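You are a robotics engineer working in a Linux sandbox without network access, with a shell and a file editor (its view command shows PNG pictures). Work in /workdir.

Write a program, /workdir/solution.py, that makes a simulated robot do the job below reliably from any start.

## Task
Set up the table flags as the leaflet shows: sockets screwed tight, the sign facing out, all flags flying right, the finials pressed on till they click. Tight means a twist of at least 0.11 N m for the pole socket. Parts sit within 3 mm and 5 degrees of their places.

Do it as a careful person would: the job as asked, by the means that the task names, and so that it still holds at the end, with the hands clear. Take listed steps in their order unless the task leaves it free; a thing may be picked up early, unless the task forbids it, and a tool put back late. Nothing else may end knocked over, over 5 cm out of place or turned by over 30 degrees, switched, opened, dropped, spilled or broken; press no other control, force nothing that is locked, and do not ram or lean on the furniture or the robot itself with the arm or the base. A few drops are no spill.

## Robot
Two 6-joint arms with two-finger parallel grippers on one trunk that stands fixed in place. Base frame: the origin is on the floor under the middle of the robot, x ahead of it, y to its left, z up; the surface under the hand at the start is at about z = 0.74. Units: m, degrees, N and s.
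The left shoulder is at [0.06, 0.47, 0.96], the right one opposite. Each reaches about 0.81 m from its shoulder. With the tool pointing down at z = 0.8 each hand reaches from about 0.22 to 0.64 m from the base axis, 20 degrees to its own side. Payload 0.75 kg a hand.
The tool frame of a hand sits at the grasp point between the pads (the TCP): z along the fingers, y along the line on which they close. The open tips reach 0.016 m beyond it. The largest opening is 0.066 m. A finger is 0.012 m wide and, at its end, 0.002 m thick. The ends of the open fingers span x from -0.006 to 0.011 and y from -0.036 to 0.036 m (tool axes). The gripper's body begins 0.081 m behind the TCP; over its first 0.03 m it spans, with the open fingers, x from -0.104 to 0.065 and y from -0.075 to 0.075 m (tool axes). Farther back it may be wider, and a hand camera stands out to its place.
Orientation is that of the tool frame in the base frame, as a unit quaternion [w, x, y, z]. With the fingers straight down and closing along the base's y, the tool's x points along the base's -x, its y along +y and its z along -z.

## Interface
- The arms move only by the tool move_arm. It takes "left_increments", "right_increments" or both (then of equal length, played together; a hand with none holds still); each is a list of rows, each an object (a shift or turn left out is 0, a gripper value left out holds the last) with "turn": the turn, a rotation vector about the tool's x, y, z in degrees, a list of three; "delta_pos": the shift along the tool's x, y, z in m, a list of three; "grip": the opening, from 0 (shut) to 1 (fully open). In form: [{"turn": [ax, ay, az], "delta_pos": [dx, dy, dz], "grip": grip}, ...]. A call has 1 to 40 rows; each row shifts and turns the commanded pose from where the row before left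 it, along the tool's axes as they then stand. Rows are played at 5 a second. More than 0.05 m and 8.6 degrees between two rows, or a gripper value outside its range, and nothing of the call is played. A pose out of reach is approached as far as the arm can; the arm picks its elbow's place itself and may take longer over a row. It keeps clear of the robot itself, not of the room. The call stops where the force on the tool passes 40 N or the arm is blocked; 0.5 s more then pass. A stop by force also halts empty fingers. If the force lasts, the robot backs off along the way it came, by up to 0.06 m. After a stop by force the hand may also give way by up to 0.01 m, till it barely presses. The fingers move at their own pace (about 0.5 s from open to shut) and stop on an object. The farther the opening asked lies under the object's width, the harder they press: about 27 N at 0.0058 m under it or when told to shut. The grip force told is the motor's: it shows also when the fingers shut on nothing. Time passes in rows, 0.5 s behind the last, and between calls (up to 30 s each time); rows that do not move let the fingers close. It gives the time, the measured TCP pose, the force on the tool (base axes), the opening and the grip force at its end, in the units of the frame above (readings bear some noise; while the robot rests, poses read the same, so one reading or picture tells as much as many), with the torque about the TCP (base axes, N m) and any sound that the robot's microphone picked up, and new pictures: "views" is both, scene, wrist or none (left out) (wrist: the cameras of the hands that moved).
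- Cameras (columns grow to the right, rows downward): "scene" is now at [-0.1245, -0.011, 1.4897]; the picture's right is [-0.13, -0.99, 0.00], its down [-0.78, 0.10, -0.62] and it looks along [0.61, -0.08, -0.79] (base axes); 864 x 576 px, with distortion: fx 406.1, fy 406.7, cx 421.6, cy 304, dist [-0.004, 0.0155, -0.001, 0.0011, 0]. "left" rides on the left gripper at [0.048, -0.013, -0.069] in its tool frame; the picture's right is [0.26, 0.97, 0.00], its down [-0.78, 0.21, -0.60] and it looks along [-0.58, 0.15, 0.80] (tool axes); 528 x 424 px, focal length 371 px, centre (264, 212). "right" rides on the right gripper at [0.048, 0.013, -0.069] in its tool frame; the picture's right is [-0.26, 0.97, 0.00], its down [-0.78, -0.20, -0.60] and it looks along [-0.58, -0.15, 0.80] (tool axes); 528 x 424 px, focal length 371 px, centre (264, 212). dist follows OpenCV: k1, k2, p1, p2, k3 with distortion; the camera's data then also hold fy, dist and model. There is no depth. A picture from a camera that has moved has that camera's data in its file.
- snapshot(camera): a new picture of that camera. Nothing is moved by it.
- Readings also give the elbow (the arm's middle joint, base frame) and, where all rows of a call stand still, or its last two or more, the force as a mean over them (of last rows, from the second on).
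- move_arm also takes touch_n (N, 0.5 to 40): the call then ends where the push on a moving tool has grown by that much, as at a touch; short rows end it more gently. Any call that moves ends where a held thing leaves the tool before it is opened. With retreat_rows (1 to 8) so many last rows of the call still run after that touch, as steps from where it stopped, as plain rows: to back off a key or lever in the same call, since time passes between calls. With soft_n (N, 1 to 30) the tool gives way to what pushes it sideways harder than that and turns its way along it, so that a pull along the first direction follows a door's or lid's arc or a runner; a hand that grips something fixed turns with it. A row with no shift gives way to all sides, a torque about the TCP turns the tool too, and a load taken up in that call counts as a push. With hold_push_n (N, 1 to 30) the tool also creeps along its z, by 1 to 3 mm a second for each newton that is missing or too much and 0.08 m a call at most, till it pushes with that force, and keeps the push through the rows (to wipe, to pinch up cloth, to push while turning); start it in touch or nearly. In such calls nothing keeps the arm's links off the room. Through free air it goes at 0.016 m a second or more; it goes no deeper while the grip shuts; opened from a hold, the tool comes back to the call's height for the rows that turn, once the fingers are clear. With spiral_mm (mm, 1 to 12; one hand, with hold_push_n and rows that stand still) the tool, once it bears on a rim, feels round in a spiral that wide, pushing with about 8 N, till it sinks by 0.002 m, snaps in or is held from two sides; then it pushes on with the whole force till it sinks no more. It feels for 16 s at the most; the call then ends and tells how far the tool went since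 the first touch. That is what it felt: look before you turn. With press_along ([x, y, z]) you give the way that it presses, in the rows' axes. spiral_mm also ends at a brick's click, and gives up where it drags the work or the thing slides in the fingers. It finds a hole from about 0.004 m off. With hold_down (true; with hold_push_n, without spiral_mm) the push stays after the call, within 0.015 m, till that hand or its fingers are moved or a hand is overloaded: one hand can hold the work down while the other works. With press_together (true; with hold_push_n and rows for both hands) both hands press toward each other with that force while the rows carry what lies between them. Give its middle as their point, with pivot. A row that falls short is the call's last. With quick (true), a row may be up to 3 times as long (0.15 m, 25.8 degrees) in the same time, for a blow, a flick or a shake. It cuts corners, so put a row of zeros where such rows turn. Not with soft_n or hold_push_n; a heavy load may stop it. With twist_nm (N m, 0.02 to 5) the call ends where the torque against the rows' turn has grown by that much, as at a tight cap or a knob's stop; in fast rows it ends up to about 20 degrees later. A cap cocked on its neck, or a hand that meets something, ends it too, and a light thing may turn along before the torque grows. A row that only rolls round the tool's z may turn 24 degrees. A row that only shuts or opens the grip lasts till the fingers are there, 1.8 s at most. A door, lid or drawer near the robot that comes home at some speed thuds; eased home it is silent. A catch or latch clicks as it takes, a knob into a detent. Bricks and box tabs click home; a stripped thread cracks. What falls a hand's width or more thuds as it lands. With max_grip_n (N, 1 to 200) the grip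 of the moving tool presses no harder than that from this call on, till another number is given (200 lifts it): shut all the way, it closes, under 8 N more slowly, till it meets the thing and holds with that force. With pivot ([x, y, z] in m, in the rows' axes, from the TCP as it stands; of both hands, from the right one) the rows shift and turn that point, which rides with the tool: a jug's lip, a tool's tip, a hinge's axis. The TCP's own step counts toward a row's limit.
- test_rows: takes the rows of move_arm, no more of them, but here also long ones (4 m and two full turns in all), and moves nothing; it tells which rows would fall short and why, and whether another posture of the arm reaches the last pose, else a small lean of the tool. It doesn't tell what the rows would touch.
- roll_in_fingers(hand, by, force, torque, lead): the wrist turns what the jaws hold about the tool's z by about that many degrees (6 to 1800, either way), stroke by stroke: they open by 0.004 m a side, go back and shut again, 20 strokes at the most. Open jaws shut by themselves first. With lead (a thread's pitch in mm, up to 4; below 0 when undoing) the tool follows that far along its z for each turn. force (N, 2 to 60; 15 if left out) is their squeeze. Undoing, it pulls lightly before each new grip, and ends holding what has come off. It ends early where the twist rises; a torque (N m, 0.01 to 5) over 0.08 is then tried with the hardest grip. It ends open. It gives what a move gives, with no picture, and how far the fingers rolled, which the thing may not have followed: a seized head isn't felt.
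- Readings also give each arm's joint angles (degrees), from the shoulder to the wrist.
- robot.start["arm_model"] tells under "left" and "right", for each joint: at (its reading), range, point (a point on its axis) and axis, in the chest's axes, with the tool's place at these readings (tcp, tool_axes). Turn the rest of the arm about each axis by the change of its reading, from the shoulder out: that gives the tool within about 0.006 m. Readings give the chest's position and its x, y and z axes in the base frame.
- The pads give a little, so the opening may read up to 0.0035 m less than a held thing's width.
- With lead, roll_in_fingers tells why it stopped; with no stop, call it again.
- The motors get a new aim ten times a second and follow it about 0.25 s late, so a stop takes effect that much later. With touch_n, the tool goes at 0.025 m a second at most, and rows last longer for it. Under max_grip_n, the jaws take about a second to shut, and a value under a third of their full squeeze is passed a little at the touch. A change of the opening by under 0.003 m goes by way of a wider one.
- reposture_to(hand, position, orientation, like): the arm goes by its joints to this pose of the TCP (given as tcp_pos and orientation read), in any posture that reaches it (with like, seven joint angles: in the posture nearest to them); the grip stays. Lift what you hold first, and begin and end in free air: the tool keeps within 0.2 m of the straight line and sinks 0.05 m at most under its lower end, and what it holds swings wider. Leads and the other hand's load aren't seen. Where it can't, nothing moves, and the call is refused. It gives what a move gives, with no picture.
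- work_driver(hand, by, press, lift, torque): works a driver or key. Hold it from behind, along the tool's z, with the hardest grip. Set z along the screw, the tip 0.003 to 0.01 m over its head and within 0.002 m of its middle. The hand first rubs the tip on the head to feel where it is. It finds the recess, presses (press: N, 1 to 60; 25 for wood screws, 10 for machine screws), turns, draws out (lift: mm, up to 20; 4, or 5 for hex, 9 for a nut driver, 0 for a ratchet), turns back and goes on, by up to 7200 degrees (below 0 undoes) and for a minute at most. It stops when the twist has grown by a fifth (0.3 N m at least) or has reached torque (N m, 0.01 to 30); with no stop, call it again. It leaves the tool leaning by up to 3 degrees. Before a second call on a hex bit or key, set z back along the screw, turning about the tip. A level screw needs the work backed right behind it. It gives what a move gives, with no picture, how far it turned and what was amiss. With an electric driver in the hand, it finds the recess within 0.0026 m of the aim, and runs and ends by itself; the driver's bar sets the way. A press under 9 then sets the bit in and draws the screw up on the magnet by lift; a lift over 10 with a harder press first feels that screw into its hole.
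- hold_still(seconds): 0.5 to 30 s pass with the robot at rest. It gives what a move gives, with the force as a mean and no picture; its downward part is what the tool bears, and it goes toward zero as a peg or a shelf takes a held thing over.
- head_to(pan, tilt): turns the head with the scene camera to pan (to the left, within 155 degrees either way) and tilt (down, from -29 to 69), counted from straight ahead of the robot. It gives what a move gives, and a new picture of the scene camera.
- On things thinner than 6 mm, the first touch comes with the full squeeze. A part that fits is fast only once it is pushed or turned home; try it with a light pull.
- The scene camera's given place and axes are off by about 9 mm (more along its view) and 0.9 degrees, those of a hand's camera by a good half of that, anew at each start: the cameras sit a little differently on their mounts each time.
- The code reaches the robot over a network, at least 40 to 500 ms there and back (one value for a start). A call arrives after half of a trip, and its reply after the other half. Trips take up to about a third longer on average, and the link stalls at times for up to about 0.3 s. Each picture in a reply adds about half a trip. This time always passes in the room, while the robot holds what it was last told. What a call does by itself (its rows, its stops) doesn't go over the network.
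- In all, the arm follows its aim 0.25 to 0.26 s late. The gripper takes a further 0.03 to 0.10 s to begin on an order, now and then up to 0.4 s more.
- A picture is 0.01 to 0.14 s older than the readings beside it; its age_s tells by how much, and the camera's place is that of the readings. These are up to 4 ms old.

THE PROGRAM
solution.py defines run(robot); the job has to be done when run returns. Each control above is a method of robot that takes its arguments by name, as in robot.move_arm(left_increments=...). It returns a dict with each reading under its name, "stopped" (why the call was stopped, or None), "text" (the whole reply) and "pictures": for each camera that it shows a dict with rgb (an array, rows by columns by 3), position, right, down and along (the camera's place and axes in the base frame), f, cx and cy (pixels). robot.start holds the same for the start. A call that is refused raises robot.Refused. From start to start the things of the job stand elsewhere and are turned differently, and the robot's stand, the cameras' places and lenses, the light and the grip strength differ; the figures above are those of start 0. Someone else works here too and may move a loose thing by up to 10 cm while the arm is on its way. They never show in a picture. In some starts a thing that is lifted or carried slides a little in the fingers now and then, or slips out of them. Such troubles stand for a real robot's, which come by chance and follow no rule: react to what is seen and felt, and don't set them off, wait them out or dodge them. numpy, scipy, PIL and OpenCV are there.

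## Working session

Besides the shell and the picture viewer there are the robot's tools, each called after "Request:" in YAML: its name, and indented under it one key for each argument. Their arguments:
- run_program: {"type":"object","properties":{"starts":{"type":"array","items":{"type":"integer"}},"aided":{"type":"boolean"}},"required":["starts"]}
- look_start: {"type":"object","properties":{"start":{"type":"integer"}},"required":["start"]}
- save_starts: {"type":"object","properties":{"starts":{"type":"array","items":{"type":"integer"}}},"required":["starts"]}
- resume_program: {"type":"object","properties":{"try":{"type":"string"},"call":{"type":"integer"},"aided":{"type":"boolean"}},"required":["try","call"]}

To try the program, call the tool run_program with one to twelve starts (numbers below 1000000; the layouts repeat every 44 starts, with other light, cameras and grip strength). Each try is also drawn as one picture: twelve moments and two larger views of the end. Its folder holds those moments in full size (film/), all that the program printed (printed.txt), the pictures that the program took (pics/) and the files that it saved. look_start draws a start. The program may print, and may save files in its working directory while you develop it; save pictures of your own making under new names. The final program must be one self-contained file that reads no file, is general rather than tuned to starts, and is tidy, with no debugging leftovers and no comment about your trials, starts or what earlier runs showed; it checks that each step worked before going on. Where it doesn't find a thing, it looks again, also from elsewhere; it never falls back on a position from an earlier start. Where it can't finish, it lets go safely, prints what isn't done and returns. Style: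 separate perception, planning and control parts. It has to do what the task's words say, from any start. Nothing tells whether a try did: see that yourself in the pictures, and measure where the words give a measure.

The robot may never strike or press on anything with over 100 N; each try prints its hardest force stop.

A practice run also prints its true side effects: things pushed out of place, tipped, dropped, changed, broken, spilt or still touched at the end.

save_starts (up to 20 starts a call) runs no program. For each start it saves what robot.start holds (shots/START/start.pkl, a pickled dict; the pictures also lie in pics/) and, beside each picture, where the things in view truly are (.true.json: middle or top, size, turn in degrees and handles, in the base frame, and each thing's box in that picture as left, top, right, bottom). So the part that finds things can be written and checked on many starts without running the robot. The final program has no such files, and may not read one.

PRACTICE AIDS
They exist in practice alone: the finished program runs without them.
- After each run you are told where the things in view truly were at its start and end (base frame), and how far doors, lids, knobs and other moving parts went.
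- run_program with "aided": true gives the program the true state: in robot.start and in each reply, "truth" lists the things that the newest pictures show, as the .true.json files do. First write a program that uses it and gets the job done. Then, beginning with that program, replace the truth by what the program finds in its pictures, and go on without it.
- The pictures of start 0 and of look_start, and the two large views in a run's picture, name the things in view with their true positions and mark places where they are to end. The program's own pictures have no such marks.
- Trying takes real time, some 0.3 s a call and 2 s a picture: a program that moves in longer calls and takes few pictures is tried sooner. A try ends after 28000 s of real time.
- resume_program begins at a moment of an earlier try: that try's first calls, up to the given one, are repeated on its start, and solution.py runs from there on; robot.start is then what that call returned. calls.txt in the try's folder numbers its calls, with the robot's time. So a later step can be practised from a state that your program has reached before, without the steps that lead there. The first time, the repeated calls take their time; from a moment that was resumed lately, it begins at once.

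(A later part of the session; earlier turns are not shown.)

```bash
cd /workdir && cat dev/p5_skills.py
```

```text
# ---- taking and passing parts ----

LEAST_SUPPORT = {'socket': 0.55, 'finial': 0.55, 'pole': 0.35, 'flag': 0.35, 'sign': 0.35}


def calibrate(hand):
    """Learns anew how an arm bends, from pictures of the plinth."""
    hand.other.go_home()
    hand.calibration, supports = Calibration(hand.linkage, hand.calibration.base), []
    for tool in calibration_poses(hand):
        hand.travel(tool, FULL_OPENING)
        supports.append(hand.look(afresh=True).fit.support)
    hand.go_home()
    if sum(supports) < 3 * (0.77 - 0.08 * hand.whim):
        raise Setback(f'the {hand.side} hand does not find its bearings')


def look_at(hands, spot, slope):
    """Has the hand that can do it best take a picture of a spot: (hand, view)."""
    options = [(*viewpoint(hand.space(FULL_OPENING, ignore=[hand.other]), hand.mount, spot, slope), hand) for hand in hands]
    _, tool, hand = min(options, key=lambda option: option[0])
    if tool is None:
        raise Setback('no hand can get a close look')
    hand.other.go_home()
    hand.travel(tool, FULL_OPENING)
    return hand, hand.look()


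def close_on(hand, part, tool, doubt):
    """Goes to a tool pose on a part, following the part with the camera, and shuts the fingers on it."""
    on_part, where = inverse(part.pose) @ tool, part.pose
    middle = pose(carry(on_part, PAD))
    hand.travel(backed(tool), OPENING[part.kind])
    for distance, share in ((0.018, 1.0), (0.0, 0.1)):
        fit = hand.find(hand.look(), part.kind, where, seen_from(middle, doubt * share))
        if not fit.good or fit.support < LEAST_SUPPORT[part.kind]:
            raise Lost(f'the {part.kind} is not where it was')
        where = part.pose = fit.pose
        hand.slide(backed(where @ on_part, distance))
    hand.settle(where @ on_part)
    hand.grip(0)
    log('    opening', mm(hand.opening), hand.reply[hand.side + '_finger_force'])  #dev
    if abs(hand.opening + 0.0014 - (0.002 if on_cloth(part.kind, inverse(on_part)) else WIDTH[part.kind])) > 0.0022:
        raise Lost(f'the fingers missed the {part.kind}')
    hand.load, hand.load_width, hand.in_hand = part, hand.opening, centred(part.kind, inverse(hand.tool) @ where)


def take(hand, part, hold, giver=None):
    """Grips a part as planned, and lifts it or has the giver let go of it."""
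    space = hand.space(OPENING[part.kind], ignore=[part] if giver else [part, hand.other])
    tool = visit(space, part.kind, part.pose, 0.0 if giver else part.rise, hold.in_hand, -LENIENCE)[1]
    if tool is None:
        raise Setback(f'the {hand.side} hand cannot reach the {part.kind}')
    if giver:
        close_on(hand, part, tool, spread(3.5, 2.0))
        let_go(giver)
    else:
        hand.other.go_home()
        close_on(hand, part, tool, resting_doubt(part.pose, 4, 2, 1.5, 0.4 if part.upright else 3))
        hand.slide(shifted(hand.tool, part.rise * UP), step=0.006)
    if not hand.look().load_fit.good and hand.load_width < 0.002:
        hand.load = None
        raise Lost(f'the {part.kind} did not come along')


def let_go(hand):
    """Opens the fingers and draws them back, as far as the arm allows."""
    hand.load = None
    hand.grip(hand.load_width + 0.022)
    with suppress(Setback):
        hand.slide(backed(hand.tool))


def hover(hand, where, rise):
    """Brings the load to rise above a pose. Gives the tool's pose for the load at that pose."""
    kind = hand.load.kind
    for _ in range(3):
        in_hand = hand.in_hand
        _, tool, raised = visit(hand.space(OPENING[kind], ignore=[hand.other]), kind, where, rise, in_hand, -LENIENCE)
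        if tool is None:
            raise Setback(f'the {hand.side} hand cannot bring the {kind} to its place')
        hand.other.go_home()
        hand.travel(raised)
        hand.look()
        if angle_between(in_hand[:3, 2], hand.in_hand[:3, 2]) < 4 * DEG:
            break
    return tool


def aligned(hand, where):
    """The tool's pose that has the load at this pose; all but the sign keep their own heading."""
    held = hand.held
    if hand.load.kind != 'sign':
        where = pose(where[:3, 3], turn_between(held[:3, 2], where[:3, 2]) @ held[:3, :3])
    return where @ inverse(hand.in_hand)


def sink(hand, mouth, depth, force):
    """Lowers the load into a mouth till it stops under a push of force, or snaps in. Gives how deep it went."""
    foot, push = hand.in_hand[:3, 3], 0.0
    level, up = aligned(hand, mouth), mouth[:3, 2] if mouth[2, 2] > 0.9 else UP
    for _ in range(40):
        reached = mouth[2, 3] - hand.held[2, 3]
        stride = 0.002 if push else np.clip(depth - reached - 0.002, 0.003, 0.025 if reached > 0.005 else 0.003)
        hand.nudge(shifted(level, -(reached + stride) * up), foot, push, free=reached + stride < -0.002)
        gained = mouth[2, 3] - hand.held[2, 3] - reached
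        log('      sink', push, mm(hand.held[:3, 3] - mouth[:3, 3]), hand.force)  #dev
        if gained < 0.0008 and push >= force or reached + gained > depth + 0.005 or hand.heard_snap:
            break
        if gained < 0.0008 or gained > 0.002:
            push = np.clip(push + (force / 2 if gained < 0.0008 else -force / 2), 0, force)
    reached = mouth[2, 3] - hand.held[2, 3]
    hand.follow([hand.q], free=False)
    return reached


def set_down(hand, station):
    """Puts the load on the board and lets go of it."""
    part, hand.heard_snap = hand.load, False
    hover(hand, station, 0.015)
    hand.settle(aligned(hand, shifted(station, 0.006 * UP)), hand.in_hand[:3, 3])
    sink(hand, station, 0.004, 1.0)
    part.pose = pose(np.r_[hand.held[:2, 3], station[2, 3]], station[:3, :3])
    let_go(hand)


def lay_down(hand):
    """Leaves the load on a free spot of the board."""
    part = hand.load
    space = hand.space(OPENING[part.kind], ignore=[hand.other])
    spots = [pose([x, y, BOARD_Z]) for x, y in product((-0.12, -0.06, -0.02), np.arange(-0.2, 0.31, 0.05))]
    spots = [spot for spot in spots if cdist(carry_beads(spot, BEADS[part.kind])[:, :3], space.obstacles[:, :3]).min() > 0.03]
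    if spots:
        set_down(hand, min(spots, key=lambda spot: visit(space, part.kind, spot, 0.015, hand.in_hand)[0]))


def hand_over(giver, station, next_holds):
    """Passes the load to the other hand in the air, in the easiest of the given holds."""
    part, taker = giver.load, giver.other
    hover(giver, station, 0.0)
    space = taking_space(taker, part, [giver.spheres(), giver.spheres(backed(giver.tool))])
    hold = best_grasp(space, part.kind, next_holds, part.pose, 0.0)[1]
    if hold is None:
        raise Setback(f'the {taker.side} hand cannot take the {part.kind} over')
    take(taker, part, hold, giver)


def fetch(hands, part, seat, rise):
    """Gets a part into a hand that can bring it to its seat, and gives that hand."""
    for _ in range(7):
        way = plan_carry(hands, part, seat, rise)
        if way.hand is None:
            raise Setback(f'neither hand can bring the {part.kind} to its place')
        log('plan', part.kind, '%.1f' % way.cost, way.hand.side, way.station is not None and mm(way.station[:3, 3]))  #dev
        if way.hand.load is not part:
            take(way.hand, part, way.hold)
        elif way.station is None:
            return way.hand
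        elif part.kind in SET_DOWN:
            set_down(way.hand, way.station)
        else:
            hand_over(way.hand, way.station, way.next_holds)
    raise Setback(f'the {part.kind} could not be passed on')


# ---- fitting one part into another ----

@dataclass
class Joint:
    """How deep a part goes over or into its bearer, how hard it is pushed, and how well it must be aimed."""
    depth: float
    force: float
    tolerance: float
    angle: float = 1.5 * DEG

    @property
    def rise(self):
        return self.depth + 0.014

    def is_home(self, reached):
        """A part that sinks too deep has gone down beside its bearer."""
        return 0.9 * self.depth - 0.0022 < reached < self.depth + min(0.0045, 0.35 * self.depth)


JOINTS = {'socket': Joint(0.007, 2, 0.0010), 'sign': Joint(0.007, 3, 0.0010, 0.6 * DEG),
          'pole': Joint(0.027, 3, 0.0007), 'flag': Joint(HEIGHT['mast'], 3, 0.0007), 'finial': Joint(0.0074, 5, 0.0007)}
BEARER_DOUBT = {'socket': spread(np.array([1.5, 1.5, 0.5]), 0.5), 'pole': spread(np.array([1.5, 1.5, 0.7]), 0.9),
                'mast': spread(np.array([2, 2, 0.7]), np.array([1, 1, 2.5]))}


def mouth_of(kind, where):
    top = carry(where, HEIGHT[kind] * UP)
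    return pose(top, where[:3, :3] if kind == 'slot' else turn_between(UP, where[:3, 2]))


class Aim:
    """Where a hand must take its load's foot to meet the top of a bearer, as pictures of both have shown it."""

    def __init__(self, hand, bearer):
        self.hand, self.bearer, self.watcher = hand, bearer, None
        self.pose, self.doubt = mouth_of(bearer.kind, bearer.pose), spread(2.5, 0.8)
        self.ray, self.depth_doubt = np.array([1.0, 0, 0]), 0.001

    @property
    def miss(self):
        """The load's pose as seen from the mouth."""
        return to_twist(inverse(self.pose) @ self.hand.held)

    def post_watcher(self, tools):
        """Brings the other hand's camera to the side, clear of this hand at the given poses."""
        hand, other = self.hand, self.hand.other
        space = other.space(FULL_OPENING, also=[hand.spheres(tool) for tool in tools])
        sight = self.bearer.top - carry(hand.tool, hand.mount[:3, 3])
        slope, width = (18 * DEG, 0.0) if self.bearer.kind in BEARER_DOUBT else (32 * DEG, 0.15)
        tool = viewpoint(space, other.mount, self.bearer.top, slope, width, across=sight)[1]
        if tool is not None:
            other.travel(tool, FULL_OPENING)
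            self.watcher, self.ray = other, unit(self.bearer.top - carry(tool, other.mount[:3, 3]))

    def find_bearer(self, hand, view):
        """The bearer in a picture. What belongs to the plinth is as well known as the hand's place."""
        kind, where = self.bearer.kind, self.bearer.pose
        if kind in BEARER_DOUBT:
            return hand.find(view, kind, where, BEARER_DOUBT[kind])
        return replace(view.fit, pose=where, covariance=seen_from(inverse(where) @ hand.tool, view.doubt))

    def take_in(self, load, bearer, blur=np.zeros(3)):
        """Takes in the fits of the load and of the bearer from one picture, with more doubt along blur. True if they served."""
        if not (load.good and bearer.good):
            return False
        believed = self.hand.held
        seen = self.pose @ inverse(mouth_of(self.bearer.kind, bearer.pose)) @ load.pose
        frame = inverse(pose(load.pose[:3, 3]))
        noise = (seen_from(frame @ load.pose, load.covariance) + seen_from(frame @ bearer.pose, bearer.covariance)
                 + spread(0.15, 0.2))
        noise[:3, :3] += np.outer(blur, blur)
        keyed = self.bearer.kind == 'slot'
        swing = to_twist(believed @ inverse(seen))[3:] if keyed else np.cross(seen[:3, 2], believed[:3, 2])
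        gain = self.doubt @ np.linalg.inv(self.doubt + noise)
        step = gain @ np.r_[believed[:3, 3] - seen[:3, 3], swing]
        self.pose = pose(self.pose[:3, 3] + step[:3], turn(step[3:] * [1, 1, keyed]) @ self.pose[:3, :3])
        self.doubt = self.doubt - gain @ self.doubt
        log('    aim step', mm(step[:3]), dg(step[3:]), 'miss', mm(self.miss[:3]), dg(self.miss[3:]), 'sd', mm(np.sqrt(np.diag(self.doubt))[:3]))  #dev
        return True

    def glance(self, jolt=0.0):
        """Looks with the holding hand's camera. After a touch the load may have shifted by jolt, in mm and degrees."""
        hand, before = self.hand, self.hand.held
        view = hand.look()
        self.pose = hand.held @ inverse(before) @ self.pose
        shift, swing = gap(before, hand.held)
        self.doubt = self.doubt + spread(0.6 + jolt + shift / MM, 0.3 + jolt + swing / DEG)
        if self.take_in(replace(view.load_fit, pose=hand.held), self.find_bearer(hand, view)):
            self.depth_doubt = 0.006
        return view

    def glance_round_load(self):
        """Where the load hides the bearer from its own hand's camera, the hand steps aside for a look."""
        hand, view = self.hand, self.glance(jolt=0.5)
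        start = shifted(hand.tool, (self.pose[2, 3] + 0.010 - hand.held[2, 3]) * UP)
        aside = side_step(hand.space(loaded=True), view, hand.mount, start, self.bearer)
        if aside is not None:
            log('    side step', mm(aside[:3, 3] - start[:3, 3]))  #dev
            hand.slide(start)
            hand.slide(aside)
            self.glance(jolt=1.0)
            hand.slide(start)

    def observe(self, jolt=0.0):
        """Looks with both cameras."""
        hand, watcher = self.hand, self.watcher
        self.glance(jolt)
        if watcher:
            view = watcher.look()
            bearer = self.find_bearer(watcher, view.behind(hand.load.solids()))
            guess = mouth_of(self.bearer.kind, bearer.pose) @ inverse(self.pose) @ hand.held
            load = watcher.find(view, hand.load.kind, guess, spread(2.0 + jolt / 2, 1.0 + jolt))
            self.take_in(load, bearer, self.depth_doubt * self.ray)

    def line_up(self, joint, offset):
        """Brings the load just over a pose that is given from the mouth, till the pictures show it there."""
        hand = self.hand
        for count in range(5):
            height = 0.003 if count or hand.held[2, 3] < (self.pose @ offset)[2, 3] + 0.009 else 0.007
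            goal = aligned(hand, shifted(self.pose @ offset, height * UP))
            hand.settle(goal, hand.in_hand[:3, 3], 0.8 * joint.tolerance, joint.angle, rounds=6)
            self.observe()
            goal = aligned(hand, self.pose @ offset)
            miss = (hand.held - self.pose @ offset)[:3, 3]
            if np.hypot(*miss[:2]) < joint.tolerance and gap(hand.tool, goal)[1] < 1.5 * joint.angle and miss[2] < 0.006:
                return


def withdraw(hand, height):
    hand.slide(shifted(hand.tool, max(height, 0.002) * UP), step=0.006, free=False)


def plug(aim, joint, offset):
    """One try to put a round part on, aimed a little aside. True if it went all the way."""
    hand = aim.hand
    aim.line_up(joint, pose(offset))
    reached = sink(hand, aim.pose @ pose(offset), joint.depth, joint.force)
    log('    depth', mm(reached))  #dev
    if hand.heard_snap if hand.load.kind == 'finial' else joint.is_home(reached):
        return True
    withdraw(hand, max(reached, 0) + 0.004)
    return False


SIGN_TILT, SIGN_INSET, SIGN_DIP = 4 * DEG, 0.004, 0.0045
SIGN_PROBES = np.array([-0.4, -1.1, 0.3, -1.8, 1.0, -0.4, -2.5, 1.7]) * MM


def tilted_sign(end, tilt, corner):
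    """The sign's pose from the slot's mouth, with the lower corner of one end so far from its place."""
    pivot = np.array([0, end * 0.06, 0])
    return pose(pivot + corner, turn([-end * tilt, 0, 0])) @ pose(-pivot)


def highest_corner(offset):
    """The height of the sign's higher foot corner, from a twist of its pose."""
    return offset[2] + 0.06 * abs(offset[3])


def slot_in(aim, joint, offset):
    """One try to put the sign in: a corner first, then along to the slot's end, then level. True if it is in."""
    hand = aim.hand
    end = np.sign(hand.tool[1, 0] - 0.5 * hand.tool[1, 2])

    def corner():
        return carry(hand.in_hand, [0, end * 0.06, 0])

    def corner_from_mouth():
        return carry(inverse(aim.pose) @ hand.tool, corner())

    def over(aside, inset, height, tilt=SIGN_TILT):
        return aligned(hand, aim.pose @ tilted_sign(end, tilt, [aside, -end * inset, height]))

    aim.line_up(joint, tilted_sign(end, SIGN_TILT, [0, -end * SIGN_INSET, 0]))
    for aside in SIGN_PROBES + offset[0] / 3:
        hand.settle(over(aside, SIGN_INSET, 0.0025), corner(), 0.0004, joint.angle, rounds=3)
        for depth in (0.0005, 0.003, SIGN_DIP):
            hand.nudge(over(aside, SIGN_INSET, -depth), corner(), free=False, exact=depth < 0.001)
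        aim.observe(jolt=0.7)
        log('    probe', mm(aside), mm(corner_from_mouth()), plinth(hand.robot))  #dev
        if corner_from_mouth()[2] < -0.002:
            break
        withdraw(hand, 0.003)
    else:
        return False
    aside = corner_from_mouth()[0]
    for beyond in (0.003, 0.005):
        for height, share in ((-SIGN_DIP, 1), (-0.006, 0.6), (-0.007, 0.3), (-0.0075, 0)):
            hand.nudge(over(aside, -beyond, height, share * SIGN_TILT), corner(), free=False, exact=False)
        sink(hand, aim.pose @ pose([aside, end * 0.001, 0]), joint.depth, joint.force)
        aim.observe(jolt=2.0)
        if abs(aim.miss[0]) < 0.0024 and highest_corner(aim.miss) < -0.0025:
            return True
        if corner_from_mouth()[2] > -0.002:
            break
    withdraw(hand, 0.012)
    return False


# Along and across the watching camera's line of sight.
SEARCH_OFFSETS = np.array([(0, 0, 0), (0, 0, 0), (1.3, 0, 0), (-1.3, 0, 0), (2.6, 0, 0), (-2.6, 0, 0), (0, 1.1, 0),
                           (0, -1.1, 0)]) * MM


def mate(hand, bearer, seat):
    """Puts the load over or into its bearer, and keeps hold of it. Gives the hand that has the best view of it."""
    kind, hand.heard_snap = hand.load.kind, False
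    joint = JOINTS[kind]
    seated = hover(hand, seat, joint.rise)
    aim = Aim(hand, bearer)
    aim.post_watcher([seated, backed(seated)])
    try:
        for count, offset in enumerate(carry(pose(rotation=turn_z(np.arctan2(aim.ray[1], aim.ray[0]))), SEARCH_OFFSETS)):
            if kind in ('pole', 'flag') and count < 2:
                aim.glance_round_load()
            aim.observe(jolt=0.5)
            if (slot_in if kind == 'sign' else plug)(aim, joint, offset):
                return aim.watcher if aim.watcher and kind == 'sign' else hand
        raise Setback(f'the {kind} does not go onto the {bearer.kind}')
    except Setback:
        if hand.load:
            withdraw(hand, aim.pose[2, 3] + 0.014 - hand.held[2, 3])
        raise


def swing_flag(hand):
    """Turns the held flag or finial round its pole till the flag flies to the right."""
    for _ in range(3):
        error = yaw_of(hand.held)
        if abs(error) < 1.0 * DEG:
            return
        count = int(abs(error) / (4 * DEG)) + 1
        flags = [hand.held @ pose(rotation=turn_z(-error * k / count)) for k in range(1, count + 1)]
        hand.follow(hand.postures([flag @ inverse(hand.in_hand) for flag in flags]), free=False)
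        hand.look()


# ---- screwing ----

THREAD_TURN, THREAD_LENGTH = 1090 * DEG, 0.003
SNUG_TWIST, TIGHT_TWIST = 0.10, 0.15


class Screwing:
    """Turns a socket down its stud: in long strokes by its neck, then in short ones by its knurled base."""

    def __init__(self, socket, stud):
        self.socket, self.stud, self.turned, self.arc, self.hold = socket, stud, 0.0, None, None

    def tool_at(self, heading):
        self.socket.pose = pose(self.stud + max(0, 1 - self.turned / THREAD_TURN) * THREAD_LENGTH * UP)
        return pose(self.socket.foot, turn_z(heading)) @ inverse(self.hold.in_hand)

    def heading(self):
        return self.arc.outward + yaw_of(pose(rotation=turn_z(-self.arc.outward)) @ self.arc.hand.tool)

    def sweep(self, goal, step, **options):
        hand, start = self.arc.hand, self.heading()
        headings = np.linspace(start, goal, int(abs(goal - start) / step) + 2)[1:]
        return hand.follow(hand.postures([self.tool_at(heading) for heading in headings]), **options)

    def stroke(self, centre, half, step, twist):
        """One grip and turn. True if the twist rose to the given limit."""
        hand = self.arc.hand
        centre = np.clip(centre, self.arc.low + half, self.arc.high - half)
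        self.sweep(centre + half, 7.5 * DEG)
        hand.settle(self.tool_at(centre + half), tolerance=0.0007)
        start = self.heading()
        hand.grip(0)
        width = hand.opening
        if not 0.014 < width < 0.030:
            raise Setback('the fingers missed the socket')
        stopped = not self.sweep(centre - half, step, twist_nm=twist, free=False)
        self.turned += start - self.heading()
        log('stroke', dg([start - self.arc.outward, self.heading() - self.arc.outward]), 'total', dg(self.turned), twist, stopped, mm(width), mm((self.tool_at(self.heading()) - hand.tool)[:3, 3]), hand.reply[hand.side + '_ft_torque'][2], peek(hand, self.stud))  #dev
        hand.grip(width + 0.011)
        return stopped

    def approach(self, hold, heading, distances):
        hand, self.hold = self.arc.hand, hold
        for distance in distances:
            hand.look()
            hand.slide(backed(self.tool_at(heading), distance))

    def tighten(self, hands):
        arc = self.arc = max((widest_arc(hand, self.socket) for hand in hands), key=lambda arc: arc.merit)
        if arc.hand is None:
            raise Setback('neither hand can turn the socket')
        hand, short = arc.hand, min(16 * DEG, (arc.high - arc.low) / 2)
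        middle, self.hold = np.clip(arc.outward, arc.low + short, arc.high - short), neck_grasp(arc.lean)
        log('arc', hand.side, dg([arc.low - arc.outward, arc.high - arc.outward]), arc.lean)  #dev
        hand.other.go_home()
        hand.travel(backed(self.tool_at(middle)), 0.030)
        self.approach(neck_grasp(arc.lean), middle, (0.018, 0.0))
        while self.turned < THREAD_TURN - 70 * DEG:
            half = min(arc.high - arc.low, THREAD_TURN - 50 * DEG - self.turned) / 2
            if self.stroke(middle, half, 6 * DEG, SNUG_TWIST) and self.turned > 0.85 * THREAD_TURN:
                break
        self.sweep(middle, 7.5 * DEG)
        hand.grip(0.040)
        self.approach(base_grasp(arc.lean), middle, (0.008, 0.0))
        stops = 0
        for _ in range(14):
            stops += self.stroke(middle, short, 2 * DEG, TIGHT_TWIST) and self.turned > THREAD_TURN - 30 * DEG
            if stops >= 3 and self.turned > THREAD_TURN + 30 * DEG or stops >= 5:
                break
        hand.slide(backed(hand.tool))
        for each in hands:
            each.calibration.loosen()
        hand.look()
        if stops < 2:
            raise Setback('the socket does not get tight')
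```

```bash
cd /workdir && cat dev/p4_control.py; cat dev/xbase.py
```

```text
# ======================================================================================
# Control
# ======================================================================================

TRIM_RATE = np.array([0.3, 0.3, 0.3, 0.2, 0.2, 0.2])


class Setback(Exception):
    """A step did not work out; the job may try it again."""


class Lost(Setback):
    """A part is not where it was thought to be, and has to be found anew."""


class Servo:
    """Moves one soft arm by joint angles, allowing for the weight and friction that hold each joint back."""

    def __init__(self, robot, side):
        self.robot, self.side, self.linkage = robot, side, Linkage(side)
        self.read(robot.start)
        self.command, self.command_known = self.q, False
        self.drift, self.trim = np.zeros(6), np.zeros((2, 6))
        self.heard_snap = False

    def read(self, reply):
        self.reply = reply
        w, x, y, z = reply[self.side + '_orientation']
        self.told = pose(reply[self.side + '_tcp_pos'], Rotation.from_quat([x, y, z, w]).as_matrix())
        angles = np.delete(reply[self.side + '_joint angles'], 2) * DEG
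        miss = self.told[:3, 3] - self.linkage.tool(angles)[:3, 3]
        self.q = angles + np.linalg.lstsq(self.linkage.jacobian(angles)[:3], miss, rcond=0.05)[0]
        self.opening = reply[self.side + '_opening']
        self.force = np.array(reply[self.side + '_ft_force'])

    def lead(self, q, way):
        """How far each joint's aim must lie from its reading for it to turn this way, or to rest."""
        levers = self.linkage.levers(q)
        slack = JOINT_SLACK + JOINT_LOADED_SLACK * np.abs(levers)
        return -JOINT_SAG * levers + way * slack + np.select([way < 0, way > 0], self.trim, self.trim.mean(0))

    def rows_to(self, aims):
        """The rows that take the command through these joint aims."""
        rows, last = [], self.linkage.tool(self.command)
        for aim in map(self.linkage.tool, aims):
            shift, swing = gap(last, aim)
            for now in between(last, aim, int(max(shift / 0.048, swing / (8.4 * DEG))) + 1):
                step = to_twist(inverse(last) @ now)
                rows.append({'delta_pos': step[:3].tolist(), 'turn': (step[3:] / DEG).tolist()})
                last = now
        return rows

    def take_in(self, reply):
        before = self.q
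        self.read(reply)
        self.drift = np.clip(self.drift + (self.q - before) / (0.4 * DEG), -1, 1)
        self.heard_snap |= bool(re.search(r'heard:.*(snap|click)', reply['text']))
        if re.search('now the measured one|out of reach', reply['text']):
            self.command, self.command_known = self.q, False

    def play(self, aims=(), opening=None, **options):
        """Sets the opening, if one is given, then goes through the aims. False if a twist limit ended it."""
        rows = [] if opening is None else [{'grip': float(np.clip(opening / FULL_OPENING, 0, 1))}]
        rows = rows + self.rows_to(aims) or [{}]
        self.command = aims[-1] if len(aims) else self.command
        for first in range(0, len(rows), 40):
            self.take_in(self.robot.move_arm(**{self.side + '_increments': rows[first:first + 40]}, **options))
            stopped = self.reply['stopped']
            if stopped and 'torque grew' in self.reply['text']:
                return False
            if stopped or 'out of reach' in self.reply['text']:
                raise Setback(f'the {self.side} arm was stopped: {stopped or "out of reach"}')
        return True

    def anchor(self):
        """Rows count from the commanded pose, which is not told; this sets it outright."""
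        aim = self.command if self.command_known else self.q + self.lead(self.q, np.zeros(6))
        tool = self.linkage.tool(aim)
        with suppress(self.robot.Refused):
            self.take_in(self.robot.reposture_to(
                hand=self.side, position=tool[:3, 3].tolist(), like=np.insert(aim / DEG, 2, 0).tolist(),
                orientation=np.roll(Rotation.from_matrix(tool[:3, :3]).as_quat(), 1).tolist()))
            self.command, self.command_known = aim, True

    def follow(self, path, bend=0.0, free=True, exact=False, **options):
        """Goes through joint readings. bend is what a push takes; in free air the friction is learned.

        The motors ignore the last millimetre of a move; an exact one ends in a small roll that wakes them.
        """
        if not self.command_known:
            self.anchor()
        aims, last, way = [], self.q, np.zeros(6)
        for q in path:
            way = np.where(np.abs(q - last) > 0.01 * DEG, np.sign(q - last), way)
            aims.append(q + self.lead(q, way) + bend)
            last = q
        if exact:
            aims.insert(-1, aims[-1] + np.array([0, 0, 0, 0, 0, -1.2 * DEG * (way[5] or 1)]))
        if not self.play(aims, **options):
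            return False
        if free:
            short = np.clip(last - self.q, -0.4 * DEG, 0.4 * DEG) * (way != 0) * TRIM_RATE
            self.trim = np.clip(0.98 * self.trim + short * np.where([way < 0, way > 0], 1.0, 0.5), -DEG, DEG)
        return True


class Hand(Servo):
    """One arm with its gripper and camera. It takes and gives true poses."""

    def __init__(self, robot, side, base, parts):
        super().__init__(robot, side)
        self.calibration, self.parts = Calibration(self.linkage, base), parts
        self.mount = inverse(self.told) @ View(robot.start['pictures'][side]).told
        self.home = base @ pose([0.30, -0.40 * self.linkage.sign, 1.08], grip_axes(0.3 * self.linkage.sign, 0))
        self.other, self.load, self.in_hand, self.load_width, self.whim = None, None, None, 0.0, 0.0

    @property
    def tool(self):
        return self.calibration.true_tool(self.q, self.drift)

    @property
    def held(self):
        return self.tool @ self.in_hand

    def take_in(self, reply):
        super().take_in(reply)
        if self.load and ('left the tool' in (reply['stopped'] or '') or self.opening < 0.6 * self.load_width - 0.0006):
            part, self.load, self.command, self.command_known = self.load, None, self.q, False
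            raise Lost(f'the {part.kind} slipped out of the {self.side} hand')
        if self.load:
            self.load.pose = self.held

    def spheres(self, tool=None):
        """The room that this arm takes, now or with the tool at a given pose; the robot wants a margin round its links."""
        q = self.q if tool is None else self.calibration.joints(tool)
        spheres = Space(self.calibration, hand_beads(self.opening), None).spheres(q)
        spheres[spheres[:, 3] > 0.03, 3] += 0.018
        return spheres

    def space(self, opening=None, ignore=(), loaded=False, also=()):
        """The free space for this hand, bare or with its load."""
        moving = hand_beads(self.opening if opening is None else opening)
        if loaded and self.load:
            moving = np.r_[moving, carry_beads(self.in_hand, BEADS[self.load.kind])]
        obstacles = [carry_beads(part.pose, BEADS[part.kind]) for part in self.parts
                     if part is not self.load and part not in ignore]
        if self.other not in ignore:
            obstacles.append(self.other.spheres())
        return Space(self.calibration, moving, np.concatenate([FIXED_BEADS, *obstacles, *also]), self.whim)

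    # ---- moving ----

    def postures(self, tools):
        """Joint readings for a run of tool poses."""
        path, drift, last = [], self.drift, self.q
        for tool in tools:
            q = self.calibration.joints(tool, drift)
            if q is None or np.abs(q - last).max() > 40 * DEG:
                raise Setback(f'the {self.side} arm cannot follow a straight way')
            drift = np.clip(drift + (q - last) / (0.4 * DEG), -1, 1)
            path.append(q)
            last = q
        return path

    def slide(self, goal, step=0.012, **options):
        """Moves the tool on a straight line."""
        shift, swing = gap(self.tool, goal)
        count = int(max(shift / step, swing / (6 * DEG))) + 1
        return self.follow(self.postures(between(self.tool, goal, count)), **options)

    def nudge(self, goal, point, push=0.0, exact=True, **options):
        """One small move that puts a point of the tool over its place, and may push it down.

        The big joints stick and land coarsely, so small errors are left to the wrist.
        """
        tool, effect = self.tool, self.linkage.jacobian(self.q, point)
        error = np.r_[carry(goal, point) - carry(tool, point), to_twist(goal @ inverse(tool))[3:]]
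        care = 1 / np.array([0.25 * MM, 0.25 * MM, 1.5 * MM, 0.7 * DEG, 0.7 * DEG, 0.7 * DEG])
        used = np.ones(6, bool)
        for _ in range(2):
            rows = effect * used * care[:, None]
            step = np.linalg.solve(rows.T @ rows + np.eye(6) / (4 * DEG) ** 2, rows.T @ (error * care))
            used = np.abs(step) >= np.array([0.15, 0.18, 0.22, 0, 0, 0]) * DEG
        count = int(np.linalg.norm(error[:3]) / 0.004) + 1
        path = list(np.linspace(self.q, self.q + step, count + 1)[1:])
        return self.follow(path, bend=-push * effect[2] / JOINT_STIFFNESS, exact=exact, **options)

    def settle(self, goal, point=PAD, tolerance=0.001, angle=1.5 * DEG, rounds=4):
        """Corrects the tool's pose till a point that rides with it is over its place."""
        for _ in range(rounds):
            miss = carry(goal, point) - carry(self.tool, point)
            if np.hypot(*miss[:2]) < tolerance and abs(miss[2]) < 0.002 and gap(self.tool, goal)[1] < angle:
                return
            self.nudge(goal, point)

    def travel(self, goal, opening=None):
        """Goes round whatever is in the way to a pose in free air."""
        space = self.space(max(self.opening, opening or 0), loaded=True)
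        target = space.posture(goal)
        way = None if target is None else space.route(self.q, target) or space.route(self.q, target, margin=0.006)
        if way is None:
            raise Setback(f'the {self.side} hand has no free way')
        for q in way:
            self.follow(space.steps(self.q, q, 0.03, 7.5 * DEG), opening=opening)
            opening = None
        self.anchor()

    def go_home(self):
        if gap(self.tool, self.home)[0] > 0.03:
            self.travel(self.home)

    def grip(self, opening, force=200):
        self.play(opening=opening, max_grip_n=force)

    # ---- looking ----

    def finger_solids(self):
        return fingers(self.opening) + fingers(self.opening, KNUCKLE)

    def picture(self):
        """A picture from the hand at rest, with the fingers of both hands as its covers."""
        self.play(views='wrist')
        view = View(self.reply['pictures'][self.side])
        view.pose = self.tool @ self.mount
        view.covers = ([solid.at(inverse(self.mount)) for solid in self.finger_solids()]
                       + [solid.at(inverse(view.pose) @ self.other.tool) for solid in self.other.finger_solids()])
        return view

    def find_mount(self):
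        """Measures the camera's place on the hand from the fingers in its pictures."""
        sights = []
        for opening in (0.046, FULL_OPENING):
            self.grip(opening)
            view = self.picture()
            view.covers = []
            sights.insert(0, Sight(view, [[finger] for finger in fingers(self.opening)], inverse(self.mount)))
        fit = fit_pose(sights, np.eye(4), seen_from(self.mount, spread(np.array([3.5, 3.5, 6]), 0.35)), tries=6)
        if fit.support > 0.45:
            self.mount = inverse(fit.pose) @ self.mount
        return fit

    def landmarks(self, with_board):
        groups = [PLINTH, SLOT_RIM] + [part.solids() for part in self.parts if part.fitted and part.kind == 'socket']
        groups += [[STUD[0].at(pose(stud))] for stud in STUDS
                   if not any(np.linalg.norm(part.foot - stud) < 0.03 for part in self.parts)]
        return groups + ([BOARD] + [[solid] for solid in WOODWORK] if with_board else [])

    def find_load(self, view):
        """How the load sits in the fingers; where it fits badly, it may have slid or swung in them.

        A flat thing is seen edge on, which tells no more than the pads do.
        """
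        kind = self.load.kind
        guess = centred(kind, self.in_hand)
        sight, pads = sight_of(view, kind, guess, inverse(self.mount)), inverse(guess) @ pose(PAD)
        if held_flat(kind, guess):
            doubt = seen_from(pads, spread(np.array([4, 0.3, 4]), np.array([0.4, 4, 0.4])))
            return replace(fit_pose([sight], guess, doubt), pose=guess, covariance=doubt)
        fit = fit_pose([sight], guess, seen_from(pads, spread(np.array([2, 0.8, 2]), np.array([1.5, 3, 1.5]))))
        if fit.support < 0.6:
            wide = seen_from(pads, spread(np.array([5, 0.8, 5]), np.array([2, 9, 2])))
            fit = max(fit, fit_pose([sight], guess, wide, tries=6), key=lambda fit: fit.score)
        return fit

    def find_plinth(self, view, tool, afresh):
        """Fits the board's frame as seen from the tool. Afresh, the long edges may match far along themselves."""
        raised = [part for part in self.parts if part.foot[2] > PLINTH_Z - 0.005 and part is not self.load]
        screens = [solid for part in raised if not (part.fitted and part.kind == 'socket') for solid in part.solids()]
        sights = [Sight(view.behind(screens), self.landmarks(with_board=afresh), inverse(self.mount))]
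        slides = [(0, y, 0) for y in np.arange(-0.06, 0.061, 0.004) if afresh]
        return fit_pose(sights, inverse(tool), seen_from(tool, view.doubt), slides=slides)

    def look(self, afresh=False):
        """Takes a picture, and measures in it how the load sits and where the hand is by the plinth."""
        view = self.picture()
        if self.load:
            view.load_fit = self.find_load(view)
            if view.load_fit.good:
                self.in_hand = view.load_fit.pose
            view.covers += [solid.at(inverse(self.mount) @ self.in_hand) for solid in SHAPES[self.load.kind]]
        tool, view.doubt = self.calibration.predict(self.q, self.drift)
        view.fit = self.find_plinth(view, tool, afresh)
        if view.fit.support > 0.45 and view.fit.points > 40:
            before, view.doubt = view.doubt, seen_from(inverse(tool), view.fit.covariance)
            self.calibration.correct(to_twist(inverse(tool) @ inverse(view.fit.pose)), before, view.doubt)
        view.pose = self.tool @ self.mount
        if self.load:
            self.load.pose = self.held
        return view

    def find(self, view, kind, guess, doubt):
        """Fits a part near a guessed pose in one of this hand's pictures."""
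        doubt = doubt + seen_from(inverse(guess) @ self.tool, view.doubt)
        view = view.behind([solid for part in self.parts for solid in part.solids()
                            if part.fitted and np.linalg.norm((part.foot - guess[:3, 3])[:2]) > 0.03])
        return fit_pose([sight_of(view, kind, guess, inverse(view.pose))], guess, doubt)
SAVE = False
RECORD = False
_fit_pose = fit_pose
def fit_pose(sights, guess, covariance, tries=3, slides=()):
    f = _fit_pose(sights, guess, covariance, tries, slides)
    if RECORD and sights[0].view.size[0] < 600 and len(sights) == 1 and tries > 2:
        v = sights[0].view; flat = lambda s: (s.points, s.tone)
        _FITS.append(dict(call=_SPY[0].calls, focal=v.focal, centre=v.centre, covers=[flat(c) for c in v.covers], groups=[[flat(s) for s in g] for g in sights[0].groups], to_camera=sights[0].to_camera, guess=guess, cov=covariance, pose=f.pose, support=f.support, n=_N[0], truth=getattr(_SPY[0], 'truth', None), B=_SPY[0].B))
        pickle.dump(_FITS.pop(), _FITF); _FITF.flush()
    return f
_FITS = []; _FITF = open('fits.pkl', 'wb'); _SPY = [None]
_look = Hand.look
def look(h, afresh=False):
    t0 = h.tool; v = _look(h, afresh); e = to_twist(inverse(t0) @ h.tool)
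    s = f'{h.side[0]} look {_N[0] + 1} c{h.robot.calls} sup {v.fit.support:.2f}/{v.fit.points} inn {mm(e[:3])} {dg(np.linalg.norm(e[3:]))}'
    items = [(h.landmarks(afresh), inverse(v.pose), (255, 0, 0))]
    cov = v.covers
    if h.load:
        f = v.load_fit; c = centre(h.load)
        s += f' held {f.support:.2f}/{f.points} pad {mm(carry(inverse(h.in_hand), PAD))} c {mm(c)} tilt {dg(angle_between(h.load.axis, UP))} T {truth_near(h.robot, h.load.kind, c)}'
        v.covers = cov[:8]
        items.append(([SHAPES[h.load.kind]], inverse(h.mount) @ h.in_hand, (0, 255, 0)))
    log(s); show(v, items, h.load.kind if h.load else ''); v.covers = cov; v.items = items
    return v
Hand.look = look
_find = Hand.find
def overlay(h, v, kind, f):
    if SAVE: pickle.dump(dict(rgb=v.rgb, focal=v.focal, centre=v.centre, pose=v.pose, covers=[c.points for c in v.covers], kind=kind, fit=f.pose), open(f'dbg/{_N[0]:03d}_{kind}.pkl', 'wb'))
    _N[0] -= 1; cov = v.covers; v.covers = cov[:8]
    v.items.append(([SHAPES[kind]], inverse(v.pose) @ f.pose, (0, 255, 255)))
    show(v, v.items, h.load.kind if h and h.load else ''); v.covers = cov
def find(h, v, kind, guess, doubt):
    f = _find(h, v, kind, guess, doubt); p = Part(kind, f.pose); c = centre(p)
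    log(f'    find {kind} {f.support:.2f}/{f.points} moved {mm(f.pose[:3, 3] - guess[:3, 3])} c {mm(c)} tilt {dg(angle_between(p.axis, UP))} T {truth_near(h.robot, kind.replace("mast", "flag"), c)}')
    overlay(h, v, kind, f)
    return f
Hand.find = find
_mount = Hand.find_mount
def find_mount(h):
    f = _mount(h); log(h.side, 'mount %.2f' % f.support, mm(f.pose[:3, 3])); return f
Hand.find_mount = find_mount
def centre(p): return carry(p.pose, [0, -0.0525 if p.kind in ('flag', 'mast') else 0, HEIGHT[p.kind.replace('mast', 'flag')] / 2])
def plinth(robot):
    t = [t for t in getattr(robot, 'truth', []) if t['name'] == 'flag plinth']
    return t and (mm(t[0]['centre'] - robot.B)[:2], t[0]['yaw'])
def peek(h, stud):
    if not PEEK: return ''
    h.robot.snapshot(camera=h.side); return truth_near(h.robot, 'socket', stud), plinth(h.robot)
PEEK = False
def log_stock(job, view):
    out = []
    for p in job.parts:
        if p.fitted: continue
        c = centre(p); t = [t for t in getattr(job.robot, 'truth', []) if NAMES.get(t['name']) == p.kind]
        e = min([np.linalg.norm((t['centre'] - job.robot.B - c)[:2]) for t in t], default=-.001)
        out.append('%s%s%.0f' % (p.kind[:2], '' if p.upright else 'L', e * 1000))
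    log('stock', ' '.join(out), 'plinth', plinth(job.robot))
    show(view, [([p.solids() for p in job.parts], inverse(view.pose), (0, 255, 255))], 'scene')
def log_identify(job, view, part, f):
    p = Part(part.kind, f.pose); c = centre(p)
    log(f'    identify {p.kind} {f.support:.2f}/{f.points} c {mm(c)} tilt {dg(angle_between(p.axis, UP))} T {truth_near(job.robot, p.kind, c)}')
    overlay(None, view, p.kind, f)
def spy(robot):
    robot = _SPY[0] = Spy(robot); T = robot.start.get('truth'); robot.B = np.zeros(3)
    if T: robot.B = np.array([t for t in T if t['name'] == 'flag board'][0]['centre']) * [1, 1, 0]
    return robot
class _P(pickle.Pickler):
    def persistent_id(self, o):
        if isinstance(o, Spy): return 'ROBOT'
        if isinstance(o, dict) and 'text' in o and 'stopped' in o: return 'REPLY'
        return o.__name__ if isinstance(o, type) and o.__name__ in globals() and o.__module__ == Hand.__module__ else None
def save_job(job, k):
    with open(f'ck_{k}_{job.robot.calls}.pkl', 'wb') as f: _P(f).dump((job.robot.calls, job.robot.B, k, job))
def load_job(path, robot):
    robot = _SPY[0] = Spy(robot)
    class U(pickle.Unpickler):
        def persistent_load(self, n): return robot if n == 'ROBOT' else robot.start if n == 'REPLY' else globals()[n]
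    robot.calls, robot.B, k, job = U(open('/workdir/runs/' + path, 'rb')).load()
    return job, k
def do_steps(job, which):
    steps = list(job.steps())
    for k in which:
        if k: save_job(job, k)
        if not job.attempt(*steps[k]): print('FAILED', steps[k][0]); break
    job.finish(); log('END', job.robot.calls, job.robot.last['time_s'])
_PLAYF = open('plays.pkl', 'wb')
_play = Servo.play
def play(h, aims=(), opening=None, **o):
    q0, c0 = h.q, h.command
    try: return _play(h, aims, opening, **o)
    finally:
        pickle.dump(dict(call=h.robot.calls, side=h.side, q0=q0, c0=c0, aims=np.array(aims), q=h.q, force=h.force, torque=np.array(h.reply[h.side + '_ft_torque']), trim=h.trim, stopped=h.reply['stopped'], tag=TAG[0], want=getattr(h, 'want', None), load=bool(getattr(h, 'load', None))), _PLAYF); _PLAYF.flush(); h.want = None
Servo.play = play
_follow = Servo.follow
def follow(h, path, bend=0.0, free=True, exact=False, **o):
    h.want = (path[-1], bend, free, exact); return _follow(h, path, bend, free, exact, **o)
Servo.follow = follow
TAG = ['']
```

```bash
cd /workdir && cat dev/p0_geometry.py dev/p1_kit.py; cat dev/x13.py
```

```text
"""Sets up the table flags: sockets, sign, poles, flags and finials, in the leaflet's order.

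Parts of the file: geometry, the kit's shapes, perception, planning, control, the job.
Poses are 4 x 4 matrices in the board's frame: its origin is on the floor under the middle
of the board, x runs away from the robot, y to the left and z up. Lengths are in metres.
"""
import re
from contextlib import suppress
from copy import copy
from dataclasses import dataclass, replace
from functools import cached_property, partial
from itertools import groupby, product, takewhile

import cv2
import numpy as np
from scipy.linalg import block_diag
from scipy.spatial import ConvexHull
from scipy.spatial.distance import cdist
from scipy.spatial.transform import Rotation

# ======================================================================================
# Geometry
# ======================================================================================

MM = 0.001
DEG = np.pi / 180
UP = np.array([0.0, 0.0, 1.0])


def unit(v):
    return np.asarray(v, float) / (np.linalg.norm(v) + 1e-12)


def pose(position=(0, 0, 0), rotation=None):
    result = np.eye(4)
    result[:3, 3] = position
    if rotation is not None:
        result[:3, :3] = rotation
    return result


def turn(vector):
    return cv2.Rodrigues(np.array(vector, float))[0]


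def turn_y(angle):
    c, s = np.cos(angle), np.sin(angle)
    return np.array([[c, 0, s], [0, 1, 0], [-s, 0, c]])


def turn_z(angle):
    c, s = np.cos(angle), np.sin(angle)
    return np.array([[c, -s, 0], [s, c, 0], [0, 0, 1]])


def turn_between(a, b):
    """The shortest rotation that takes direction a to direction b."""
    axis = np.cross(a, b)
    return turn(unit(axis) * np.arctan2(np.linalg.norm(axis), np.dot(a, b)))


def angle_between(a, b):
    return np.arccos(np.clip(unit(a) @ unit(b), -1, 1))


def yaw_of(t):
    return np.arctan2(-t[0, 1], t[1, 1])


def inverse(t):
    return pose(-t[:3, :3].T @ t[:3, 3], t[:3, :3].T)


def carry(t, points):
    return np.asarray(points) @ t[:3, :3].T + t[:3, 3]


def shifted(t, offset):
    return pose(t[:3, 3] + offset, t[:3, :3])


def from_twist(twist):
    return pose(twist[:3], turn(twist[3:]))


def to_twist(t):
    return np.r_[t[:3, 3], Rotation.from_matrix(t[:3, :3]).as_rotvec()]


def adjoint(t):
    """Maps a small twist given in the frame t to the frame that t is given in."""
    result = np.zeros((6, 6))
    result[:3, :3] = result[3:, 3:] = t[:3, :3]
    result[:3, 3:] = np.cross(t[:3, 3], t[:3, :3], axis=0)
    return result


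def spread(shift, angle):
    """Covariance of a twist from its standard deviations in mm and degrees."""
    return np.diag(np.r_[np.ones(3) * shift * MM, np.ones(3) * angle * DEG] ** 2)


def seen_from(t, covariance):
    """The covariance of a twist in the frame t, for the frame that t is given in."""
    return adjoint(t) @ covariance @ adjoint(t).T


# ======================================================================================
# The shapes of the kit and of the hand
# ======================================================================================

class Solid:
    """A convex piece, and how it stands out against what is round it in a picture."""

    def __init__(self, points, tone='any', origin=None):
        self.points, self.tone, self.origin = np.asarray(points, float), tone, origin

    @cached_property
    def planes(self):
        if self.origin:
            return self.origin[0].planes @ inverse(self.origin[1])
        return np.unique(ConvexHull(self.points, qhull_options='QJ').equations.round(4), axis=0)

    def at(self, where):
        return Solid(carry(where, self.points), self.tone, (self, where))


def block(xs, ys, zs, tone='any', bevel=0.0):
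    """A box between the given bounds, all in mm."""
    corners = np.array(list(product(xs, ys, zs)), float)
    if bevel:
        inward = np.sign(corners.mean(0) - corners) * bevel
        corners = np.concatenate([corners + inward * (1 - axis) for axis in np.eye(3)])
    return Solid(corners * MM, tone)


def lathe(profile, tone='any', x=0.0, y=0.0):
    """An upright round piece from its (radius, height) pairs, all in mm."""
    around = np.arange(32) * np.pi / 16
    rings = [np.c_[x + r * np.cos(around), y + r * np.sin(around), np.full(32, z)] for r, z in profile]
    return Solid(np.concatenate(rings) * MM, tone)


TABLE_Z, BOARD_Z, PLINTH_Z = 0.740, 0.749, 0.771
BOARD_HALF = np.array([0.16, 0.41])
STUDS = [np.array([0.074, y, PLINTH_Z]) for y in (-0.125, 0.0, 0.125)]
SLOT = np.array([0.030, 0.0, PLINTH_Z])
CUPS = [np.array([0.100, y, BOARD_Z]) for y in (0.230, 0.292, 0.354)]

BOARD = [block((-160, 160), (-410, 410), (749, 749), 'board')]
PLINTH = [block((17.5, 102.5), (-160, 160), (749, 771), 'dark', bevel=2)]
SLOT_RIM = [block((24.8, 35.2), (-64, 64), (771, 778), 'brass')]
STUD = [lathe([(2.9, 0), (2.9, 9), (1.9, 10)], 'bright')]
WOODWORK = ([lathe([(9.4, 749), (9.4, 779)], 'wood', 100, y) for y in (230, 292, 354)]
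            + [lathe([(3.4, 749), (3.4, 753.4)], 'wood', -85.5, y) for y in (230, 292, 354)])

SHAPES = {
    'socket': [lathe([(13.4, 0), (13.9, 0.5), (13.9, 10.1), (11.7, 11.8)], 'brass'),
               lathe([(9.2, 5), (9.2, 41.3), (8.5, 42)], 'brass')],
    'finial': [lathe([(7.1, 0), (7.1, 11.4), (5, 14)], 'brass'),
               lathe([(8.3 * np.cos(a), 20.4 + 8.3 * np.sin(a)) for a in np.linspace(-1.5, 1.5, 15)], 'brass')],
    'pole': [lathe([(5, 80.5), (6.9, 83.5), (6.9, 97.2)], 'brass'),
             lathe([(3.1, 0), (4, 0.9), (4, 179.1), (3.1, 180)], 'pale')],
    'flag': [lathe([(7, 0), (7, 70)], 'pale'), block((-1, 1), (-112, -6.9), (0, 70), 'dyed')],
    'sign': [block((-2, 2), (-60, 60), (0, 34))],
}
SIGN_FACE = [block((-2, -1.9), (-59.7, 59.7), (0.5, 33.3), 'red')]
ROUND = ('socket', 'finial', 'pole')
SET_DOWN = ('socket', 'finial')
COLLAR, BALL, LIFT = 0.0972, 0.0204, 0.035
# A mast is a pole with its flag, whose loose sleeve hangs toward the cloth.
SHAPES['mast'] = ([solid.at(pose([0, -0.0007, 0])) for solid in SHAPES['flag']]
                  + [solid.at(pose(-COLLAR * UP)) for solid in SHAPES['pole']])
HEIGHT = {'socket': 0.042, 'finial': 0.0287, 'pole': 0.180, 'flag': 0.070, 'sign': 0.034, 'mast': 0.180 - COLLAR,
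          'stud': 0.010, 'slot': 0.007}

FULL_OPENING = 0.066
FINGER = np.array([[9.4, 0, 14.9], [-0.6, 0, 14.9], [9.4, 1.77, 14.9], [-0.6, 1.77, 14.9], [22.8, 4.87, -35],
                   [-18.4, 4.87, -35], [19.3, 23.7, -35], [-8, 18, -35]]) * MM
KNUCKLE = block((-24, 28), (5, 30), (-62, -33)).points


def fingers(opening, piece=FINGER):
    """Both fingers in the tool's frame."""
    return [Solid((piece + [0, opening / 2, 0]) * [1, side, 1], 'dark') for side in (1, -1)]


def beads(*rows):
    """Spheres that stand in for a shape in clearance checks; a row is (xs, ys, zs, radius) in mm."""
    return np.array([[*centre, row[3]] for row in rows for centre in product(*row[:3])], float) * MM


def carry_beads(where, spheres):
    return np.c_[carry(where, spheres[:, :3]), spheres[:, 3]]


BEADS = {
    'socket': beads(([-6, 6], [-6, 6], [6], 6.5), ([0], [0], [14, 21, 28, 34], 10)),
    'finial': beads(([0], [0], [6, 13, 20.4], 8.5)),
    'pole': beads(([0], [0], range(4, 180, 7), 4.5), ([0], [0], [85, 91], 7.5)),
    'flag': beads(([0], [0], range(7, 64, 8), 7.5), ([0], range(-109, -10, 12), range(3, 70, 16), 3)),
    'sign': beads(([0], range(-57, 58, 9), [3, 17, 31], 3)),
}
FINGER_BEADS = beads(([2, 7], [1], [12], 3), ([-2, 4, 10], [3.5], [2], 4), ([-6, 3, 12], [7], [-12], 6),
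                     ([-9, 2, 13], [12], [-28], 9), ([-10, 14], [17], [-48], 14))
BODY_BEADS = beads(([0], range(-60, 61, 20), [-78], 21), ([-3], [0], [-110, -140, -170, -200], 32),
                   ([-50], [0], [-120], 20), ([-83], [0], [-118], 29), ([55], [-13, 13], [-77], 14),
                   ([35], [0], [-85], 12))
# Table, board, plinth, slot, sign holder, the leaning leaflet (three steps), the things beside the board, the wall shelf.
FURNITURE = np.array([[(-200, -1200, 0), (800, 1200, 740)], [(-160, -410, 0), (160, 410, 749)],
                      [(17.5, -160, 0), (102.5, 160, 771)], [(25, -64, 0), (35, 64, 778)],
                      [(-93, -122, 0), (-77, -38, 758)], [(175, -310, 0), (800, 310, 780)],
                      [(210, -320, 0), (800, 320, 830)], [(250, -330, 0), (800, 330, 1010)],
                      [(150, -1200, 0), (800, -450, 1100)], [(230, -1200, 1250), (800, 1200, 2000)]]) * MM
FIXED_BEADS = beads(([100], [230, 292, 354], [757, 770], 11), ([74], [-125, 0, 125], [777], 4),
                    ([-85.5], [230, 292, 354], [750], 4))


@dataclass(eq=False)
class Part:
    """A part of the kit. Its pose has the origin at its foot and z along its axis; lifted by rise, it is free."""
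    kind: str
    pose: np.ndarray
    colour: str = 'brass'
    fitted: bool = False
    rise: float = LIFT

    @property
    def foot(self):
        return self.pose[:3, 3]

    @property
    def axis(self):
        return self.pose[:3, 2]

    @property
    def top(self):
        return self.foot + HEIGHT[self.kind] * self.axis

    @property
    def upright(self):
        return self.axis[2] > 0.9

    def solids(self):
        return [solid.at(self.pose) for solid in SHAPES[self.kind]]
def run(robot):
    job = Job(spy(robot)); job.attempt('prep', job.prepare)
    L, R = job.hands; B = job.robot.B
    seat = pose(STUDS[1] + 0.015 * UP); k = int(round(B[1] * 20) + round(B[0] * 20)) % 3
    def lay():
        part = job.choose('pole', 'brass')
        hold = best_grasp(L.space(0.03, ignore=[part, R]), 'pole', dict.fromkeys(FITTING_GRASPS['pole'], 0.0), part.pose, LIFT)[1]
        take(L, part, hold)
        spot = pose([-0.035, 0.13, BOARD_Z])
        hover(L, spot, 0.02)
        L.slide(aligned(L, shifted(spot, 0.003 * UP) @ pose(rotation=turn([(9, 9, 8)[k] * DEG, (0, -3, 2)[k] * DEG, 0]))))
        L.load = None; L.grip(0.06); L.robot.hold_still(seconds=2); L.slide(backed(L.tool))
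    job.attempt('lay', lay)
    job.parts[:] = [p for p in job.parts if p.kind != 'pole' or p.foot[0] > 0.09]
    def again():
        part = next((h.load for h in job.hands if h.load), None)
        if not part:
            job.take_stock(next(job.views())); part = [p for p in job.parts if p.kind == 'pole' and not p.upright][0]
        log('lying', mm(part.foot), mm(part.top))
        hand = fetch(job.hands, part, seat, 0.04); hover(hand, seat, 0.04); print('held again')
    job.attempt('again', again); log('END', job.robot.calls, job.robot.last['time_s'])
```

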